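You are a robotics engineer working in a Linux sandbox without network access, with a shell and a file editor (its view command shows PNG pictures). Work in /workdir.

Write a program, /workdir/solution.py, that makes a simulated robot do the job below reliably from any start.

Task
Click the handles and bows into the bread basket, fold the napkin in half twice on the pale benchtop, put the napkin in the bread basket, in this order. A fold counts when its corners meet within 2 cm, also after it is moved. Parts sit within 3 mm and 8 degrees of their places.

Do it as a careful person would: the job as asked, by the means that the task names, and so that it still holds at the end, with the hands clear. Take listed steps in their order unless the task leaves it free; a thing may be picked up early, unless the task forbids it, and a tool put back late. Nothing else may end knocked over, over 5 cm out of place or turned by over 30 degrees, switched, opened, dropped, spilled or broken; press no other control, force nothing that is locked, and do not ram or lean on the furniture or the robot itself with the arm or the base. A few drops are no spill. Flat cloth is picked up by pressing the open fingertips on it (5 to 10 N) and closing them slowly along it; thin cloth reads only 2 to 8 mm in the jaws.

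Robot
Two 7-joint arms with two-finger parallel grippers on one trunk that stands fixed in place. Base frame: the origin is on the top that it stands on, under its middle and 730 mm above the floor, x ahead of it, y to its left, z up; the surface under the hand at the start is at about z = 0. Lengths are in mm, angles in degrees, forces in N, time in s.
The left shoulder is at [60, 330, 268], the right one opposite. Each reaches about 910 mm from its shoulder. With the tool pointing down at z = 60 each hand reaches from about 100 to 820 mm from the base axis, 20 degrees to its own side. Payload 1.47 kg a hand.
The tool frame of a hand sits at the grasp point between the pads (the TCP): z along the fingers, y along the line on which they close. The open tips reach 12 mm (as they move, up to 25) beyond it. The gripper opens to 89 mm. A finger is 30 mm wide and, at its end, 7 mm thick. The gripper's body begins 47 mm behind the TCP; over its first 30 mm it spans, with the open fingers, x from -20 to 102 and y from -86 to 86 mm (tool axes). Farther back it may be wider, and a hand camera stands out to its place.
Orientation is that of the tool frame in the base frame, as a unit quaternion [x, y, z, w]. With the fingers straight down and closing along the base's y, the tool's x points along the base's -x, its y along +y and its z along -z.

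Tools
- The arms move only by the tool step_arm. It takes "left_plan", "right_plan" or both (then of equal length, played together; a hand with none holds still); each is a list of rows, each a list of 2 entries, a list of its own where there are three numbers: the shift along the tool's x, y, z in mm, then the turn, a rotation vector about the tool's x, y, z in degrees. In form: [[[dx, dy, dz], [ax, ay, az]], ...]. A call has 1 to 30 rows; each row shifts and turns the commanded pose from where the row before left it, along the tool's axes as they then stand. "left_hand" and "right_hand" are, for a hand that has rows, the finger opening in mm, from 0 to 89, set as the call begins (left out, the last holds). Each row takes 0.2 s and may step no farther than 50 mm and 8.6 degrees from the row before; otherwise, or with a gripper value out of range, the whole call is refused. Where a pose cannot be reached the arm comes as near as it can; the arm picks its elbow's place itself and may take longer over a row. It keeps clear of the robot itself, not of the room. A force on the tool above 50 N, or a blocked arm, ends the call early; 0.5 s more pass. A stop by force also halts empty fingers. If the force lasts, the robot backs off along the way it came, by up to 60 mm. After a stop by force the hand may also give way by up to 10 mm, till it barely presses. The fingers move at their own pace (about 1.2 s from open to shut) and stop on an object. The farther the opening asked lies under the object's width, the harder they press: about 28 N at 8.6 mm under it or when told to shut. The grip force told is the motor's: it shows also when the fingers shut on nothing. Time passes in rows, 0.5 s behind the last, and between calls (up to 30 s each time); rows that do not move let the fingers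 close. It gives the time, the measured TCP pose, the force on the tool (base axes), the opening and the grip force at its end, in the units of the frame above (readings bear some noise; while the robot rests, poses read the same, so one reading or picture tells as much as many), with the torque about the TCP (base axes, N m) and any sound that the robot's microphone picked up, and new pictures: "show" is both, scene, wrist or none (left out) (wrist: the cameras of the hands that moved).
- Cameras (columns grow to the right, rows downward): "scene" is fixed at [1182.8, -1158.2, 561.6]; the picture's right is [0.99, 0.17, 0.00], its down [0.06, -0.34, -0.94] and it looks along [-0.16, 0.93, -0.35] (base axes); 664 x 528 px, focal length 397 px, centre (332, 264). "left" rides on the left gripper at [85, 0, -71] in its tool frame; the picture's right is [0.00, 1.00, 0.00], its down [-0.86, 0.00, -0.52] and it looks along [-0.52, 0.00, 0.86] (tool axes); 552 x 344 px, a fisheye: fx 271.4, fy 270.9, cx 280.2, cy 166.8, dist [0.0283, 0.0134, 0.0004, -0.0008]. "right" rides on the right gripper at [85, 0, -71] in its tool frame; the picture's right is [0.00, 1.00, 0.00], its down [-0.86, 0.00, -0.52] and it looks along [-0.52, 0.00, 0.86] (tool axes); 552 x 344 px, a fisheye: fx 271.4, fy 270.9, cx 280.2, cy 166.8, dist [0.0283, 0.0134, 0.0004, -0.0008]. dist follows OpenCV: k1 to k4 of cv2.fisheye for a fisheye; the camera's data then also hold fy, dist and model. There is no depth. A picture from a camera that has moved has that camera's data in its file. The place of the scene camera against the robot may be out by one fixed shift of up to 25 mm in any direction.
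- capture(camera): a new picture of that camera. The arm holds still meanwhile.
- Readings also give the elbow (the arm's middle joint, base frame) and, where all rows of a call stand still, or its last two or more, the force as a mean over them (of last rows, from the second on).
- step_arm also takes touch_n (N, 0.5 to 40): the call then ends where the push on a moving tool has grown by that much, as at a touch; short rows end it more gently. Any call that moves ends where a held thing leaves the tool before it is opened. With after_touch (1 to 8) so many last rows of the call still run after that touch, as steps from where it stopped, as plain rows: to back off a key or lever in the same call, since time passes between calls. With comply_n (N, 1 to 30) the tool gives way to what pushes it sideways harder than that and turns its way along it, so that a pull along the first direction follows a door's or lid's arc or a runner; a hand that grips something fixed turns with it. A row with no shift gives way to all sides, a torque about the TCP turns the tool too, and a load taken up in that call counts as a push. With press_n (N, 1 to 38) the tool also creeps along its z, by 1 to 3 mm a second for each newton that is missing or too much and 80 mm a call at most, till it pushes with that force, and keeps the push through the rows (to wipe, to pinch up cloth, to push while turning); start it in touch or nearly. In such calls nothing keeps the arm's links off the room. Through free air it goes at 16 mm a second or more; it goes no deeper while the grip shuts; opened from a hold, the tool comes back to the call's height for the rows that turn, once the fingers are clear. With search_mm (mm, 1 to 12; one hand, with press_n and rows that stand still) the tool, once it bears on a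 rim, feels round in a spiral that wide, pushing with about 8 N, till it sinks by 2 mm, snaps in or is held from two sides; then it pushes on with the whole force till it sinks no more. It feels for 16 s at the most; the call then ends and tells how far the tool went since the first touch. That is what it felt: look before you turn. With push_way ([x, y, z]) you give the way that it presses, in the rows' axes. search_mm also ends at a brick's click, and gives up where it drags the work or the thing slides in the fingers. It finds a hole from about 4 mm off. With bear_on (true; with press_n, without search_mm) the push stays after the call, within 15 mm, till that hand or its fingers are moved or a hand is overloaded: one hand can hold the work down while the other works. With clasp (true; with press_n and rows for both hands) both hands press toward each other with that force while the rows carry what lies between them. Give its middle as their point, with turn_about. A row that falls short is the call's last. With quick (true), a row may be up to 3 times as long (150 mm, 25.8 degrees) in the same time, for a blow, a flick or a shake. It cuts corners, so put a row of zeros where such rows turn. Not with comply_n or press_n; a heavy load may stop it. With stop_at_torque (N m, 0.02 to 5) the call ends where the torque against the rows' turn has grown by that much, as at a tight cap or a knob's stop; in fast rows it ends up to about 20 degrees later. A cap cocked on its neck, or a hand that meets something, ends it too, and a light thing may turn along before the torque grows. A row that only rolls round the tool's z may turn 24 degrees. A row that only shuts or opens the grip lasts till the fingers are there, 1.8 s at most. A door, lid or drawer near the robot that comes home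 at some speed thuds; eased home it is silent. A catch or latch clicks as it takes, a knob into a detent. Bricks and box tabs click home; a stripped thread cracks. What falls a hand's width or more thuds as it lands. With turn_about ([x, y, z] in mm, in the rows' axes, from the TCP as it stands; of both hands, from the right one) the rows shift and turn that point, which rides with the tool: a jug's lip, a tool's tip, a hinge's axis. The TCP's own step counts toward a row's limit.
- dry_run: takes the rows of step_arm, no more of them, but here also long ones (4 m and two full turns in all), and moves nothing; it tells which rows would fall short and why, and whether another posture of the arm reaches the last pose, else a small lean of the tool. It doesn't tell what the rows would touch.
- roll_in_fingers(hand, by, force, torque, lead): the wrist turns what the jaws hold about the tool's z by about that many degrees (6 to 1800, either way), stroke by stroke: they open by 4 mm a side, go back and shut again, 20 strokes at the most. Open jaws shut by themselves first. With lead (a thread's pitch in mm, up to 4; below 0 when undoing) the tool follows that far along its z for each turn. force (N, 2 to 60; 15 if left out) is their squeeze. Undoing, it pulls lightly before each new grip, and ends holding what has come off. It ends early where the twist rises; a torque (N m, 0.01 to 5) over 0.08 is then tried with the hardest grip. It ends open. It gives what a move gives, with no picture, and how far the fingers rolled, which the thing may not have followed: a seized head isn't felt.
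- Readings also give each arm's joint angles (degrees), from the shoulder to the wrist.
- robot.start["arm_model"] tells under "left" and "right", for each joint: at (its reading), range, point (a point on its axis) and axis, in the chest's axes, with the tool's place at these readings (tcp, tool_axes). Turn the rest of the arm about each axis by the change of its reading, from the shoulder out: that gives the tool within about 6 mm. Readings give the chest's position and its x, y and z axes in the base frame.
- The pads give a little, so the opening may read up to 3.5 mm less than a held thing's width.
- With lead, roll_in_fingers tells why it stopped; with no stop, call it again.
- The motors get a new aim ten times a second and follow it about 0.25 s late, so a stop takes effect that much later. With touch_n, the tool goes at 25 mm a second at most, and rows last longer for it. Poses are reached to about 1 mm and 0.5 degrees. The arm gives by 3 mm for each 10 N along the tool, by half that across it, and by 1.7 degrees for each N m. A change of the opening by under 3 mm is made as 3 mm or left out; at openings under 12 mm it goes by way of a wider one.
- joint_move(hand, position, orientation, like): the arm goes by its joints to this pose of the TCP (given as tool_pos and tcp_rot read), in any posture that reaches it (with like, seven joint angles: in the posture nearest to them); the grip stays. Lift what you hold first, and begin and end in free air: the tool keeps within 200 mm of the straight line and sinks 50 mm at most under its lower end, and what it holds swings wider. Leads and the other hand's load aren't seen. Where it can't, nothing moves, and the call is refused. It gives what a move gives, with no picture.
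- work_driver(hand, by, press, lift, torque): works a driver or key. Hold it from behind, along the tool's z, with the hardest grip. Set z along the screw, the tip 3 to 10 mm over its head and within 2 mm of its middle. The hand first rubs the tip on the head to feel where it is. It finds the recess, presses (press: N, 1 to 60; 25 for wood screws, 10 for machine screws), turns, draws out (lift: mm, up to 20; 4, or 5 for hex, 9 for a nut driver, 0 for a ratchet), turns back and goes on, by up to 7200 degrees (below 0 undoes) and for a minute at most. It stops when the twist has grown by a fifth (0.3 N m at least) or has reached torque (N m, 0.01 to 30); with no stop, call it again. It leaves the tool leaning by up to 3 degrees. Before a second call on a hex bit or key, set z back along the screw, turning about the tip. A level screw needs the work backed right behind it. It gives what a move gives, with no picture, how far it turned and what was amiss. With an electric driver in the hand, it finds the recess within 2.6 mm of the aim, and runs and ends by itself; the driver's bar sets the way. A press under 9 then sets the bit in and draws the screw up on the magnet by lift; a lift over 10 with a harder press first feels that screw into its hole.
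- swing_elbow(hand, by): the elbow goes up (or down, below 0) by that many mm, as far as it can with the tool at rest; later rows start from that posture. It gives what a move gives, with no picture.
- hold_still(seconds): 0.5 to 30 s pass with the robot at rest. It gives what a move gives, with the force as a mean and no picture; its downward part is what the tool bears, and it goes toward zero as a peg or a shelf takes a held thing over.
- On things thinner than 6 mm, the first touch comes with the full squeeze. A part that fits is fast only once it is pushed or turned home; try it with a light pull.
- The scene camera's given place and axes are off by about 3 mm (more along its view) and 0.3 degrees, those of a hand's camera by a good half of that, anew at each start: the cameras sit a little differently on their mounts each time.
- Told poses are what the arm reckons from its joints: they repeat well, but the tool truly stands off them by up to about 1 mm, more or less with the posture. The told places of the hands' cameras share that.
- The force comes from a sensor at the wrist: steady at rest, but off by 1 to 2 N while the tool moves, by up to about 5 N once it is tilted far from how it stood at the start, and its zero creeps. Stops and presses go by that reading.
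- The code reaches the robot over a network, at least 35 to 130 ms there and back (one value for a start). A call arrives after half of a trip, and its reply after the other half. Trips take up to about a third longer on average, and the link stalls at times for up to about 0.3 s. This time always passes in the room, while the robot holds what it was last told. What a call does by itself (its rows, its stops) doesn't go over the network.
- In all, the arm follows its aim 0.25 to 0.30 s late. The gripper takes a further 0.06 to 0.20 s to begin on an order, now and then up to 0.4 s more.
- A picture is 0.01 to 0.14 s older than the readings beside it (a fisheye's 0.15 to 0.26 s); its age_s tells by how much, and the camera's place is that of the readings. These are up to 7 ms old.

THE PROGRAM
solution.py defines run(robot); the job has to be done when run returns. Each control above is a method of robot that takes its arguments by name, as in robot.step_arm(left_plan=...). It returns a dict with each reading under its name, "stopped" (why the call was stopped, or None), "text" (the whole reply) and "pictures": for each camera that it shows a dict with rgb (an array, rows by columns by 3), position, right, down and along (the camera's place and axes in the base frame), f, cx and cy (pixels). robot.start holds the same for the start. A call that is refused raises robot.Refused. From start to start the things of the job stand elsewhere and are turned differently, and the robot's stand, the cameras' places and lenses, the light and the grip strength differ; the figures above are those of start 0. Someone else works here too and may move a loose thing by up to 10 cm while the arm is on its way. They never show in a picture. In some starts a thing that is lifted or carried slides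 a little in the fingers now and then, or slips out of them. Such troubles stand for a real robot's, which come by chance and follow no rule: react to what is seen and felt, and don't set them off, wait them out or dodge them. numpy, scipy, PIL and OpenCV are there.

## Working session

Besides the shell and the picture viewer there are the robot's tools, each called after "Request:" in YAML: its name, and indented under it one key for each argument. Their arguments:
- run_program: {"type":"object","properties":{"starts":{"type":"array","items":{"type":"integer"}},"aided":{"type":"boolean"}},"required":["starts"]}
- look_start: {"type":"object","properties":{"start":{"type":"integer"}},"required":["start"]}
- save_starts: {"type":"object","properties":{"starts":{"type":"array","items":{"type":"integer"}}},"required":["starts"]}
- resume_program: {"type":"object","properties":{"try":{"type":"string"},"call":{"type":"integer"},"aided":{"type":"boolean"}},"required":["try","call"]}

Start 0 reads:
t: 0.0
left_tool_pos: [462.4, 18.5, 353.2]
left_tcp_rot: [0.0, 1.0, 0.0, 0.0]
left_ft_force: [0.0, 0.0, 0.0]
left_moment: [0.0, 0.0, 0.0]
left_opening: 88.8
left_gripper_force: 0.0
left_joint angles: [27.3, 6.5, 11.4, 88.7, -1.3, 84.9, -141.3]
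left_elbow: [130.0, 282.0, 552.9]
right_tool_pos: [440.8, -398.7, 324.4]
right_tcp_rot: [-0.001, 1.0, -0.001, 0.0]
right_ft_force: [0.0, 0.0, 0.0]
right_moment: [0.0, 0.0, 0.0]
right_opening: 88.8
right_gripper_force: 0.1
right_joint angles: [-62.6, -25.9, 42.0, 118.7, 17.1, 81.4, 153.7]
right_elbow: [49.0, -230.9, 549.1]
chest position: [-0.0, 0.1, 267.8]
chest axes: [[1.0, 0.0004, 0.0], [-0.0004, 1.0, 0.0], [0.0, 0.0, 1.0]]
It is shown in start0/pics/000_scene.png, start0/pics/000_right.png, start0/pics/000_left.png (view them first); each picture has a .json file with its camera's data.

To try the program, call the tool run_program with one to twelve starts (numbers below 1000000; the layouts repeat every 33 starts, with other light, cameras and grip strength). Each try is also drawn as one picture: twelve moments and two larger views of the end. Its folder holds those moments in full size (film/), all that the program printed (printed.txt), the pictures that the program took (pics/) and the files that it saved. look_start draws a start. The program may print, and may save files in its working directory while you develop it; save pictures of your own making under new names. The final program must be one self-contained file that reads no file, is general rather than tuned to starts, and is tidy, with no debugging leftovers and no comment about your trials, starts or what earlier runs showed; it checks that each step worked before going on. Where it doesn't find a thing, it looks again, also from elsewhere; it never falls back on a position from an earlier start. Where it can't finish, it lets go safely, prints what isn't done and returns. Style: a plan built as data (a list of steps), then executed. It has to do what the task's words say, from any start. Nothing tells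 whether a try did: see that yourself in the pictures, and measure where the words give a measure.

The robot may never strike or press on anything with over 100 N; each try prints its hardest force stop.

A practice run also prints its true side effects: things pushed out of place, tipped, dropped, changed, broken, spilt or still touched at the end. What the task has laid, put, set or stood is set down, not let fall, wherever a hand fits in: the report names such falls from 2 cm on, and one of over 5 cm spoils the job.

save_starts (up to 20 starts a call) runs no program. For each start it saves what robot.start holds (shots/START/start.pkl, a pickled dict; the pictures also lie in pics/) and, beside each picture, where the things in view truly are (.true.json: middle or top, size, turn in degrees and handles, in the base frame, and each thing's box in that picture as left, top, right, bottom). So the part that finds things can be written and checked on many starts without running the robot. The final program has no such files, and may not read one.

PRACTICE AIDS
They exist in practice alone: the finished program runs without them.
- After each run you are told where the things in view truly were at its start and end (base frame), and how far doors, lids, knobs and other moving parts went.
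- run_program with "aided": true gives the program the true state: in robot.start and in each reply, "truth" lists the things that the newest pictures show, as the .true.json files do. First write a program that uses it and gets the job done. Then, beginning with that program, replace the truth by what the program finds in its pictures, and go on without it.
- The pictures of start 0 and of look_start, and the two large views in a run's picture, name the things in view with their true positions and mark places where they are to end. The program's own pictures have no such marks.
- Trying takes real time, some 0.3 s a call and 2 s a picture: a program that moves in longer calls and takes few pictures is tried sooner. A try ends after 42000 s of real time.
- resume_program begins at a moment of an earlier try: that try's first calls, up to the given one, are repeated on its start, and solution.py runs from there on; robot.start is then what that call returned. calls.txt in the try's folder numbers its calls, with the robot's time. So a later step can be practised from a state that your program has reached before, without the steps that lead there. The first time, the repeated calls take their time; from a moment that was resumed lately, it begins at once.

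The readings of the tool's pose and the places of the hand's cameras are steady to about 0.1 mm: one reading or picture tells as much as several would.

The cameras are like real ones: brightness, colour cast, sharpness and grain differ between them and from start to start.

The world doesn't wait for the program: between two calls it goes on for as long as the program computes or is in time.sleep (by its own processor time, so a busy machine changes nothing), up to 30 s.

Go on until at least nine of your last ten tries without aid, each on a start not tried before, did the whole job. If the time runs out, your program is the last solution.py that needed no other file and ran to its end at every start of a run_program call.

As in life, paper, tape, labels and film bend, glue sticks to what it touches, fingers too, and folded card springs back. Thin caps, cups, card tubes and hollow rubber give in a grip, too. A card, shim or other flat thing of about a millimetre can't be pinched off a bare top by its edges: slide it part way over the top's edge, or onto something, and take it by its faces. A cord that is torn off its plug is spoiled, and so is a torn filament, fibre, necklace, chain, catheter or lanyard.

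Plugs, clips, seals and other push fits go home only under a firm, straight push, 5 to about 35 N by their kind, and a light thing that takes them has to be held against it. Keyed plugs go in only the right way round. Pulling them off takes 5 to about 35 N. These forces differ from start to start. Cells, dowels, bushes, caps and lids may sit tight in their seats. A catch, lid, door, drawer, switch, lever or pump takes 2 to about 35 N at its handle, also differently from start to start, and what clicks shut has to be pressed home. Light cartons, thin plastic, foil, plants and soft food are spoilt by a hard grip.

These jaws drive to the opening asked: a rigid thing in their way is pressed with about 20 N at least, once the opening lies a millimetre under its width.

```bash
cd /workdir; ls -laR . | head -50; cat start0/pics/*.json; nproc; python3 -V; pip list 2>/dev/null | head -50
```

```text
.:
total 16
drwxr-xr-x  4 agent agent 4096 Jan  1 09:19 .
drwxr-xr-x 22 root  root  4096 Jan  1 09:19 ..
drwxr-xr-x  2 agent agent 4096 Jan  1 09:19 pics
drwxr-xr-x  3 agent agent 4096 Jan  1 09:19 start0

./pics:
total 8
drwxr-xr-x 2 agent agent 4096 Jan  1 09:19 .
drwxr-xr-x 4 agent agent 4096 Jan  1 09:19 ..

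./start0:
total 12
drwxr-xr-x 3 agent agent 4096 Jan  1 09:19 .
drwxr-xr-x 4 agent agent 4096 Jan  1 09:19 ..
drwxr-xr-x 2 agent agent 4096 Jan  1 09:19 pics

./start0/pics:
total 1104
drwxr-xr-x 2 agent agent   4096 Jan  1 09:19 .
drwxr-xr-x 3 agent agent   4096 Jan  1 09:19 ..
-rw-r--r-- 1 agent agent    265 Jan  1  1970 000_left.json
-rw-r--r-- 1 agent agent 291069 Jan  1  1970 000_left.png
-rw-r--r-- 1 agent agent    270 Jan  1  1970 000_right.json
-rw-r--r-- 1 agent agent 293794 Jan  1  1970 000_right.png
-rw-r--r-- 1 agent agent    195 Jan  1  1970 000_scene.json
-rw-r--r-- 1 agent agent 517115 Jan  1  1970 000_scene.png
{"position": [377.6, 19.9, 423.1], "right": [-0.0014, 1.0, -0.0], "down": [0.8559, 0.0012, 0.5172], "along": [0.5172, 0.0007, -0.8559], "f": 271.4, "cx": 280.2, "cy": 166.8, "fy": 270.9, "dist": [0.0283, 0.0134, 0.0004, -0.0008], "model": "fisheye", "age_s": 0.197}{"position": [355.9, -399.5, 394.3], "right": [-0.0035, 1.0, -0.0012], "down": [0.8558, 0.0036, 0.5173], "along": [0.5173, 0.0007, -0.8558], "f": 271.4, "cx": 280.2, "cy": 166.8, "fy": 270.9, "dist": [0.0283, 0.0134, 0.0004, -0.0008], "model": "fisheye", "age_s": 0.237}{"position": [1182.8, -1158.2, 561.6], "right": [0.986, 0.1665, 0.0], "down": [0.0576, -0.3411, -0.9383], "along": [-0.1562, 0.9252, -0.3459], "f": 397.2, "cx": 332.0, "cy": 264.0, "age_s": 0.08}2
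Python 3.13.15
```

View /workdir/start0/pics/000_scene.png

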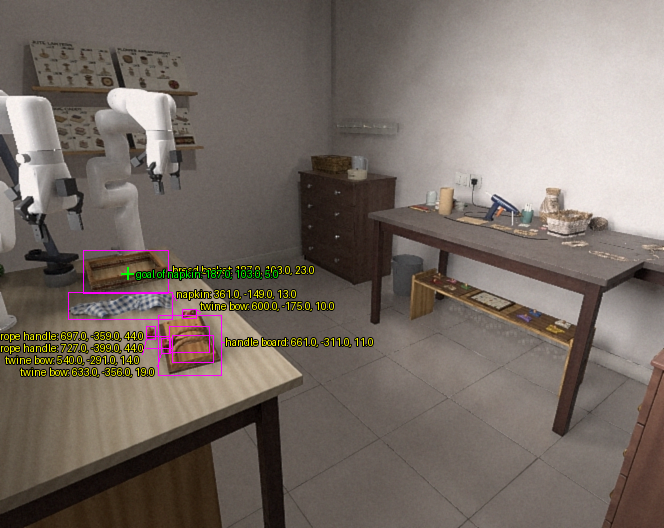

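View /workdir/start0/pics/000_right.png

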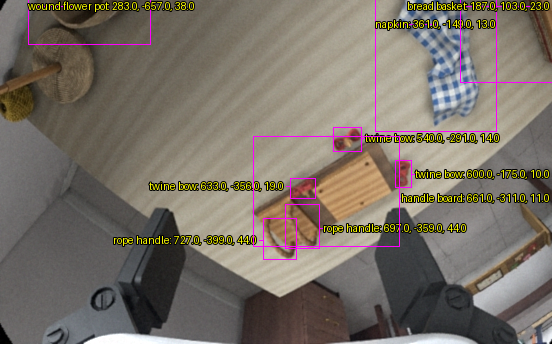

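View /workdir/start0/pics/000_left.png

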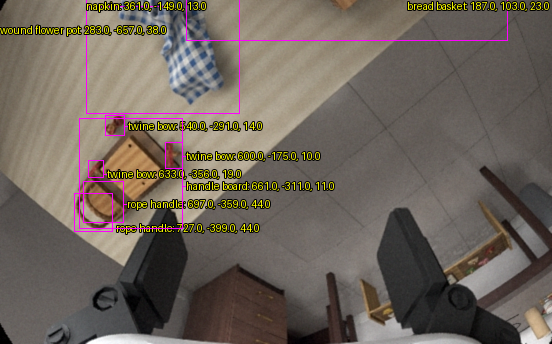

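Request:
save_starts:
  starts: [0,1,2,3,4,5,6,7,8,9,10,11,12,13,14,15,16,17,18,19]

```text
shots/0: start.pkl, pics/000_scene.true.json, pics/000_right.true.json, pics/000_left.true.json
shots/1: start.pkl, pics/000_scene.true.json, pics/000_right.true.json, pics/000_left.true.json
shots/2: start.pkl, pics/000_scene.true.json, pics/000_right.true.json, pics/000_left.true.json
shots/3: start.pkl, pics/000_scene.true.json, pics/000_right.true.json, pics/000_left.true.json
shots/4: start.pkl, pics/000_scene.true.json, pics/000_right.true.json, pics/000_left.true.json
shots/5: start.pkl, pics/000_scene.true.json, pics/000_right.true.json, pics/000_left.true.json
shots/6: start.pkl, pics/000_scene.true.json, pics/000_right.true.json, pics/000_left.true.json
shots/7: start.pkl, pics/000_scene.true.json, pics/000_right.true.json, pics/000_left.true.json
shots/8: start.pkl, pics/000_scene.true.json, pics/000_right.true.json, pics/000_left.true.json
shots/9: start.pkl, pics/000_scene.true.json, pics/000_right.true.json, pics/000_left.true.json
shots/10: start.pkl, pics/000_scene.true.json, pics/000_right.true.json, pics/000_left.true.json
shots/11: start.pkl, pics/000_scene.true.json, pics/000_right.true.json, pics/000_left.true.json
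shots/12: start.pkl, pics/000_scene.true.json, pics/000_right.true.json, pics/000_left.true.json
shots/13: start.pkl, pics/000_scene.true.json, pics/000_right.true.json, pics/000_left.true.json
shots/14: start.pkl, pics/000_scene.true.json, pics/000_right.true.json, pics/000_left.true.json
shots/15: start.pkl, pics/000_scene.true.json, pics/000_right.true.json, pics/000_left.true.json
shots/16: start.pkl, pics/000_scene.true.json, pics/000_right.true.json, pics/000_left.true.json
shots/17: start.pkl, pics/000_scene.true.json, pics/000_right.true.json, pics/000_left.true.json
shots/18: start.pkl, pics/000_scene.true.json, pics/000_right.true.json, pics/000_left.true.json
shots/19: start.pkl, pics/000_scene.true.json, pics/000_right.true.json, pics/000_left.true.json
```

Request:
look_start:
  start: 1

```text
t: 0.0
left_tool_pos: [461.4, 40.4, 251.8]
left_tcp_rot: [0.0, 1.0, 0.0, 0.001]
left_ft_force: [0.0, 0.0, 0.0]
left_moment: [0.0, 0.0, 0.0]
left_opening: 88.8
left_gripper_force: 0.1
left_joint angles: [23.9, 4.0, 12.4, 108.4, -1.0, 67.7, -143.4]
left_elbow: [121.1, 291.0, 557.0]
right_tool_pos: [460.6, -423.8, 326.8]
right_tcp_rot: [0.0, 1.0, 0.0, 0.0]
right_ft_force: [0.0, 0.0, 0.0]
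right_moment: [0.0, 0.0, 0.0]
right_opening: 88.8
right_gripper_force: 0.0
right_joint angles: [-64.8, -19.3, 43.6, 114.2, 13.4, 80.3, 154.9]
right_elbow: [67.1, -259.0, 556.9]
chest position: [-0.0, 0.0, 268.1]
chest axes: [[1.0, 0.0004, 0.0], [-0.0004, 1.0, 0.0], [0.0, 0.0, 1.0]]
pictures: runs/002_start1/pics/000_scene.png, runs/002_start1/pics/000_right.png, runs/002_start1/pics/000_left.png
```

```bash
cd /workdir; ls -R shots/0; cat shots/0/pics/000_scene.true.json; echo; cat shots/0/pics/000_right.true.json; echo; python3 -c "
import pickle
d=pickle.load(open('shots/0/start.pkl','rb'))
for k,v in d.items():
    if k=='pictures':
        for c,p in v.items(): print(c,{a:(b if a!='rgb' else b.shape) for a,b in p.items()})
    else: print(k,':',v)
"; python3 -c "
import numpy, scipy, PIL, cv2; print(numpy.__version__, scipy.__version__, PIL.__version__, cv2.__version__)
import importlib
for m in ['matplotlib','torch','sklearn','skimage','numba']:
    try: importlib.import_module(m); print(m,'ok')
    except Exception as e: print(m,'no')
"; which gcc g++ cc; free -g
```

```text
shots/0:
pics
start.pkl

shots/0/pics:
000_left.json
000_left.png
000_left.true.json
000_right.json
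000_right.png
000_right.true.json
000_scene.json
000_scene.png
000_scene.true.json
{"time_s": 0.0, "things": [{"name": "rope handle", "centre": [727.0, -399.0, 44.0], "size": [14.0, 94.0, 65.0], "yaw": 127.0, "tilt": 0, "foot_top_z": [11.0, 76.0], "box": [172, 335, 213, 362]}, {"name": "rope handle", "centre": [697.0, -359.0, 44.0], "size": [14.0, 94.0, 65.0], "yaw": 127.0, "tilt": 0, "foot_top_z": [11.0, 76.0], "box": [169, 326, 209, 352]}, {"name": "twine bow", "centre": [600.0, -175.0, 10.0], "size": [47.0, 21.0, 27.0], "yaw": -1.0, "tilt": 52, "foot_top_z": [-13.0, 33.0], "box": [182, 309, 196, 318]}, {"name": "twine bow", "centre": [540.0, -291.0, 14.0], "size": [47.0, 21.0, 27.0], "yaw": -55.0, "tilt": 180, "foot_top_z": [0.0, 27.0], "box": [146, 326, 155, 339]}, {"name": "twine bow", "centre": [633.0, -356.0, 19.0], "size": [47.0, 21.0, 27.0], "yaw": -54.0, "tilt": 90, "foot_top_z": [8.0, 29.0], "box": [161, 338, 170, 353]}, {"name": "napkin", "centre": [361.0, -149.0, 13.0], "corners": [[473.0, -71.0, 7.0], [192.0, -148.0, 1.0], [242.0, -231.0, 7.0], [512.0, -134.0, 2.0]], "top_z": 44.0, "own_corners": [[512.0, -134.0, 2.0], [431.0, -145.0, 1.0], [192.0, -148.0, 1.0], [344.0, -217.0, 1.0]], "lies_open": 0.29, "box": [68, 292, 172, 319]}, {"name": "pale benchtop", "top": [276.0, -247.0, 0.0], "size": [1230.0, 800.0], "yaw": 135.0}, {"name": "bread basket", "top": [187.0, 103.0, 5.0], "size": [220.0, 220.0], "yaw": 135.0}, {"name": "handle board", "centre": [661.0, -311.0, 11.0], "size": [260.0, 120.0, 22.0], "yaw": 127.0, "tilt": 0, "foot_top_z": [0.0, 22.0], "box": [158, 315, 221, 375]}, {"name": "wound flower pot", "centre": [283.0, -657.0, 38.0], "size": [108.0, 105.0, 75.0], "yaw": 135.0, "tilt": 0, "foot_top_z": [0.0, 75.0]}, {"name": "bread basket", "centre":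 [187.0, 103.0, 23.0], "size": [250.0, 250.0, 46.0], "yaw": 135.0, "tilt": 0, "foot_top_z": [0.0, 46.0], "box": [83, 250, 168, 293]}]}
{"time_s": 0.0, "things": [{"name": "rope handle", "centre": [727.0, -399.0, 44.0], "size": [14.0, 94.0, 65.0], "yaw": 127.0, "tilt": 0, "foot_top_z": [11.0, 76.0], "box": [263, 218, 296, 259]}, {"name": "rope handle", "centre": [697.0, -359.0, 44.0], "size": [14.0, 94.0, 65.0], "yaw": 127.0, "tilt": 0, "foot_top_z": [11.0, 76.0], "box": [285, 204, 319, 248]}, {"name": "twine bow", "centre": [600.0, -175.0, 10.0], "size": [47.0, 21.0, 27.0], "yaw": -1.0, "tilt": 52, "foot_top_z": [-13.0, 33.0], "box": [395, 160, 411, 187]}, {"name": "twine bow", "centre": [540.0, -291.0, 14.0], "size": [47.0, 21.0, 27.0], "yaw": -55.0, "tilt": 180, "foot_top_z": [0.0, 27.0], "box": [333, 127, 361, 151]}, {"name": "twine bow", "centre": [633.0, -356.0, 19.0], "size": [47.0, 21.0, 27.0], "yaw": -54.0, "tilt": 90, "foot_top_z": [8.0, 29.0], "box": [290, 178, 315, 198]}, {"name": "napkin", "centre": [361.0, -149.0, 13.0], "corners": [[473.0, -71.0, 7.0], [192.0, -148.0, 1.0], [242.0, -231.0, 7.0], [512.0, -134.0, 2.0]], "top_z": 44.0, "own_corners": [[512.0, -134.0, 2.0], [431.0, -145.0, 1.0], [192.0, -148.0, 1.0], [344.0, -217.0, 1.0]], "lies_open": 0.29, "box": [375, -88, 496, 131]}, {"name": "pale benchtop", "top": [276.0, -247.0, 0.0], "size": [1230.0, 800.0], "yaw": 135.0}, {"name": "bread basket", "top": [187.0, 103.0, 5.0], "size": [220.0, 220.0], "yaw": 135.0}, {"name": "handle board", "centre": [661.0, -311.0, 11.0], "size": [260.0, 120.0, 22.0], "yaw": 127.0, "tilt": 0, "foot_top_z": [0.0, 22.0], "box": [253, 136, 399, 246]}, {"name": "wound flower pot", "centre": [283.0, -657.0, 38.0], "size": [108.0, 105.0, 75.0], "yaw": 135.0, "tilt": 0, "foot_top_z":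 [0.0, 75.0], "box": [28, -77, 150, 44]}, {"name": "bread basket", "centre": [187.0, 103.0, 23.0], "size": [250.0, 250.0, 46.0], "yaw": 135.0, "tilt": 0, "foot_top_z": [0.0, 46.0], "box": [460, -127, 599, 82]}]}
stopped : None
text : t: 0.0
left_tool_pos: [462.4, 18.5, 353.2]
left_tcp_rot: [0.0, 1.0, 0.0, 0.0]
left_ft_force: [0.0, 0.0, 0.0]
left_moment: [0.0, 0.0, 0.0]
left_opening: 88.8
left_gripper_force: 0.0
left_joint angles: [27.3, 6.5, 11.4, 88.7, -1.3, 84.9, -141.3]
left_elbow: [130.0, 282.0, 552.9]
right_tool_pos: [440.8, -398.7, 324.4]
right_tcp_rot: [-0.001, 1.0, -0.001, 0.0]
right_ft_force: [0.0, 0.0, 0.0]
right_moment: [0.0, 0.0, 0.0]
right_opening: 88.8
right_gripper_force: 0.1
right_joint angles: [-62.6, -25.9, 42.0, 118.7, 17.1, 81.4, 153.7]
right_elbow: [49.0, -230.9, 549.1]
chest position: [-0.0, 0.1, 267.8]
chest axes: [[1.0, 0.0004, 0.0], [-0.0004, 1.0, 0.0], [0.0, 0.0, 1.0]]
t : 0.0
left_tool_pos : [462.4, 18.5, 353.2]
left_tcp_rot : [0.0, 1.0, 0.0, 0.0]
left_ft_force : [0.0, 0.0, 0.0]
left_moment : [0.0, 0.0, 0.0]
left_opening : 88.8
left_gripper_force : 0.0
left_joint angles : [27.3, 6.5, 11.4, 88.7, -1.3, 84.9, -141.3]
left_elbow : [130.0, 282.0, 552.9]
right_tool_pos : [440.8, -398.7, 324.4]
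right_tcp_rot : [-0.001, 1.0, -0.001, 0.0]
right_ft_force : [0.0, 0.0, 0.0]
right_moment : [0.0, 0.0, 0.0]
right_opening : 88.8
right_gripper_force : 0.1
right_joint angles : [-62.6, -25.9, 42.0, 118.7, 17.1, 81.4, 153.7]
right_elbow : [49.0, -230.9, 549.1]
chest position : [-0.0, 0.1, 267.8]
chest axes : [[1.0, 0.0004, 0.0], [-0.0004, 1.0, 0.0], [0.0, 0.0, 1.0]]
scene {'position': array([ 1182.8, -1158.2,   561.6]), 'right': array([0.986 , 0.1665, 0.    ]), 'down': array([ 0.0576, -0.3411, -0.9383]), 'along': array([-0.1562,  0.9252, -0.3459]), 'f': 397.2, 'cx': 332.0, 'cy': 264.0, 'age_s': 0.08, 'rgb': (528, 664, 3)}
right {'position': array([ 355.9, -399.5,  394.3]), 'right': array([-0.0035,  1.    , -0.0012]), 'down': array([0.8558, 0.0036, 0.5173]), 'along': array([ 5.173e-01,  7.000e-04, -8.558e-01]), 'f': 271.4, 'cx': 280.2, 'cy': 166.8, 'fy': 270.9, 'dist': array([ 0.0283,  0.0134,  0.0004, -0.0008]), 'model': 'fisheye', 'age_s': 0.237, 'rgb': (344, 552, 3)}
left {'position': array([377.6,  19.9, 423.1]), 'right': array([-0.0014,  1.    , -0.    ]), 'down': array([0.8559, 0.0012, 0.5172]), 'along': array([ 5.172e-01,  7.000e-04, -8.559e-01]), 'f': 271.4, 'cx': 280.2, 'cy': 166.8, 'fy': 270.9, 'dist': array([ 0.0283,  0.0134,  0.0004, -0.0008]), 'model': 'fisheye', 'age_s': 0.197, 'rgb': (344, 552, 3)}
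arm_model : {'left': {'at': [27.25, 6.54, 11.41, 88.71, -1.3, 84.89, -141.3], 'range': [[-175.0, 175.0], [-116.0, 118.0], [-175.0, 175.0], [-3.0, 181.0], [-175.0, 175.0], [-95.0, 178.0], [-175.0, 175.0]], 'point': [[60.0, 330.0, 0.0], [60.0, 330.0, 0.0], [89.7, 314.7, 291.1], [130.4, 282.1, 285.3], [403.1, 65.8, 331.9], [403.1, 65.8, 331.9], [462.4, 18.3, 234.9]], 'axis': [[0.0, 0.0, -1.0], [0.4579, 0.889, 0.0], [-0.1012, 0.0521, -0.9935], [0.6235, 0.7815, -0.0225], [-0.7773, 0.6227, 0.0892], [0.6252, 0.7804, 0.0], [0.0001, -0.0001, 1.0]], 'slides': [False, False, False, False, False, False, False], 'tcp': [462.4, 18.3, 85.1], 'tool_axes': [[-1.0, 0.0, 0.0001], [0.0, 1.0, 0.0001], [-0.0001, 0.0001, -1.0]]}, 'right': {'at': [-62.59, -25.86, 42.03, 118.72, 17.11, 81.45, 153.72], 'range': [[-175.0, 175.0], [-116.0, 118.0], [-175.0, 175.0], [-3.0, 181.0], [-175.0, 175.0], [-95.0, 178.0], [-175.0, 175.0]], 'point': [[60.0, -330.0, 0.0], [60.0, -330.0, 0.0], [1.2, -216.5, 263.7], [48.5, -231.5, 280.7], [372.5, -365.2, 303.2], [372.5, -365.2, 303.2], [440.7, -398.8, 206.2]], 'axis': [[0.0, 0.0, 1.0], [0.8878, 0.4603, 0.0], [-0.2008, 0.3873, 0.8998], [0.3821, 0.8767, -0.2921], [0.8876, -0.4362, -0.1482], [0.4409, 0.8975, -0.0011], [0.0, -0.0012, -1.0]], 'slides': [False, False, False, False, False, False, False], 'tcp': [440.7, -399.0, 56.4], 'tool_axes': [[-1.0, -0.0021, 0.0], [-0.0021, 1.0, -0.0012], [0.0, -0.0012, -1.0]]}}
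2.3.5 1.16.1 12.3.0 4.12.0
matplotlib no
torch no
sklearn no
skimage no
numba no
               total        used        free      shared  buff/cache   available
Mem:               3           0           3           0           0           3
Swap:              0           0           0which: no gcc in (/usr/local/sbin:/usr/local/bin:/usr/sbin:/usr/bin:/sbin:/bin)
which: no g++ in (/usr/local/sbin:/usr/local/bin:/usr/sbin:/usr/bin:/sbin:/bin)
which: no cc in (/usr/local/sbin:/usr/local/bin:/usr/sbin:/usr/bin:/sbin:/bin)
```

View /workdir/runs/002_start1/pics/000_scene.png

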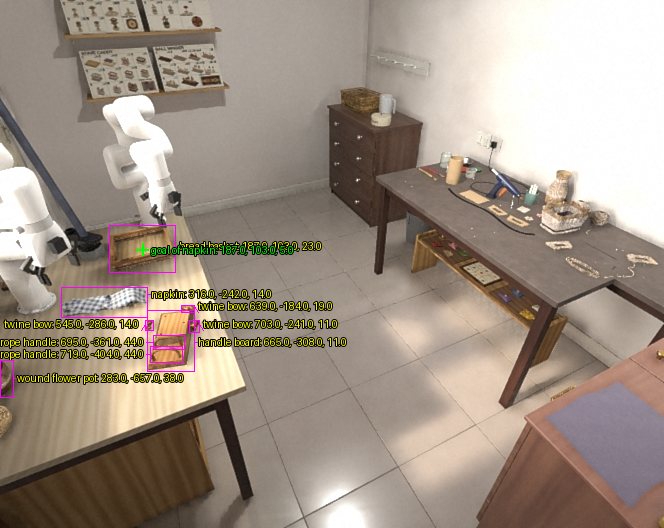

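Request:
save_starts:
  starts: [20,21,22,23,24,25,26,27,28,29,30,31,32]

```text
shots/20: start.pkl, pics/000_scene.true.json, pics/000_right.true.json, pics/000_left.true.json
shots/21: start.pkl, pics/000_scene.true.json, pics/000_right.true.json, pics/000_left.true.json
shots/22: start.pkl, pics/000_scene.true.json, pics/000_right.true.json, pics/000_left.true.json
shots/23: start.pkl, pics/000_scene.true.json, pics/000_right.true.json, pics/000_left.true.json
shots/24: start.pkl, pics/000_scene.true.json, pics/000_right.true.json, pics/000_left.true.json
shots/25: start.pkl, pics/000_scene.true.json, pics/000_right.true.json, pics/000_left.true.json
shots/26: start.pkl, pics/000_scene.true.json, pics/000_right.true.json, pics/000_left.true.json
shots/27: start.pkl, pics/000_scene.true.json, pics/000_right.true.json, pics/000_left.true.json
shots/28: start.pkl, pics/000_scene.true.json, pics/000_right.true.json, pics/000_left.true.json
shots/29: start.pkl, pics/000_scene.true.json, pics/000_right.true.json, pics/000_left.true.json
shots/30: start.pkl, pics/000_scene.true.json, pics/000_right.true.json, pics/000_left.true.json
shots/31: start.pkl, pics/000_scene.true.json, pics/000_right.true.json, pics/000_left.true.json
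shots/32: start.pkl, pics/000_scene.true.json, pics/000_right.true.json, pics/000_left.true.json
```

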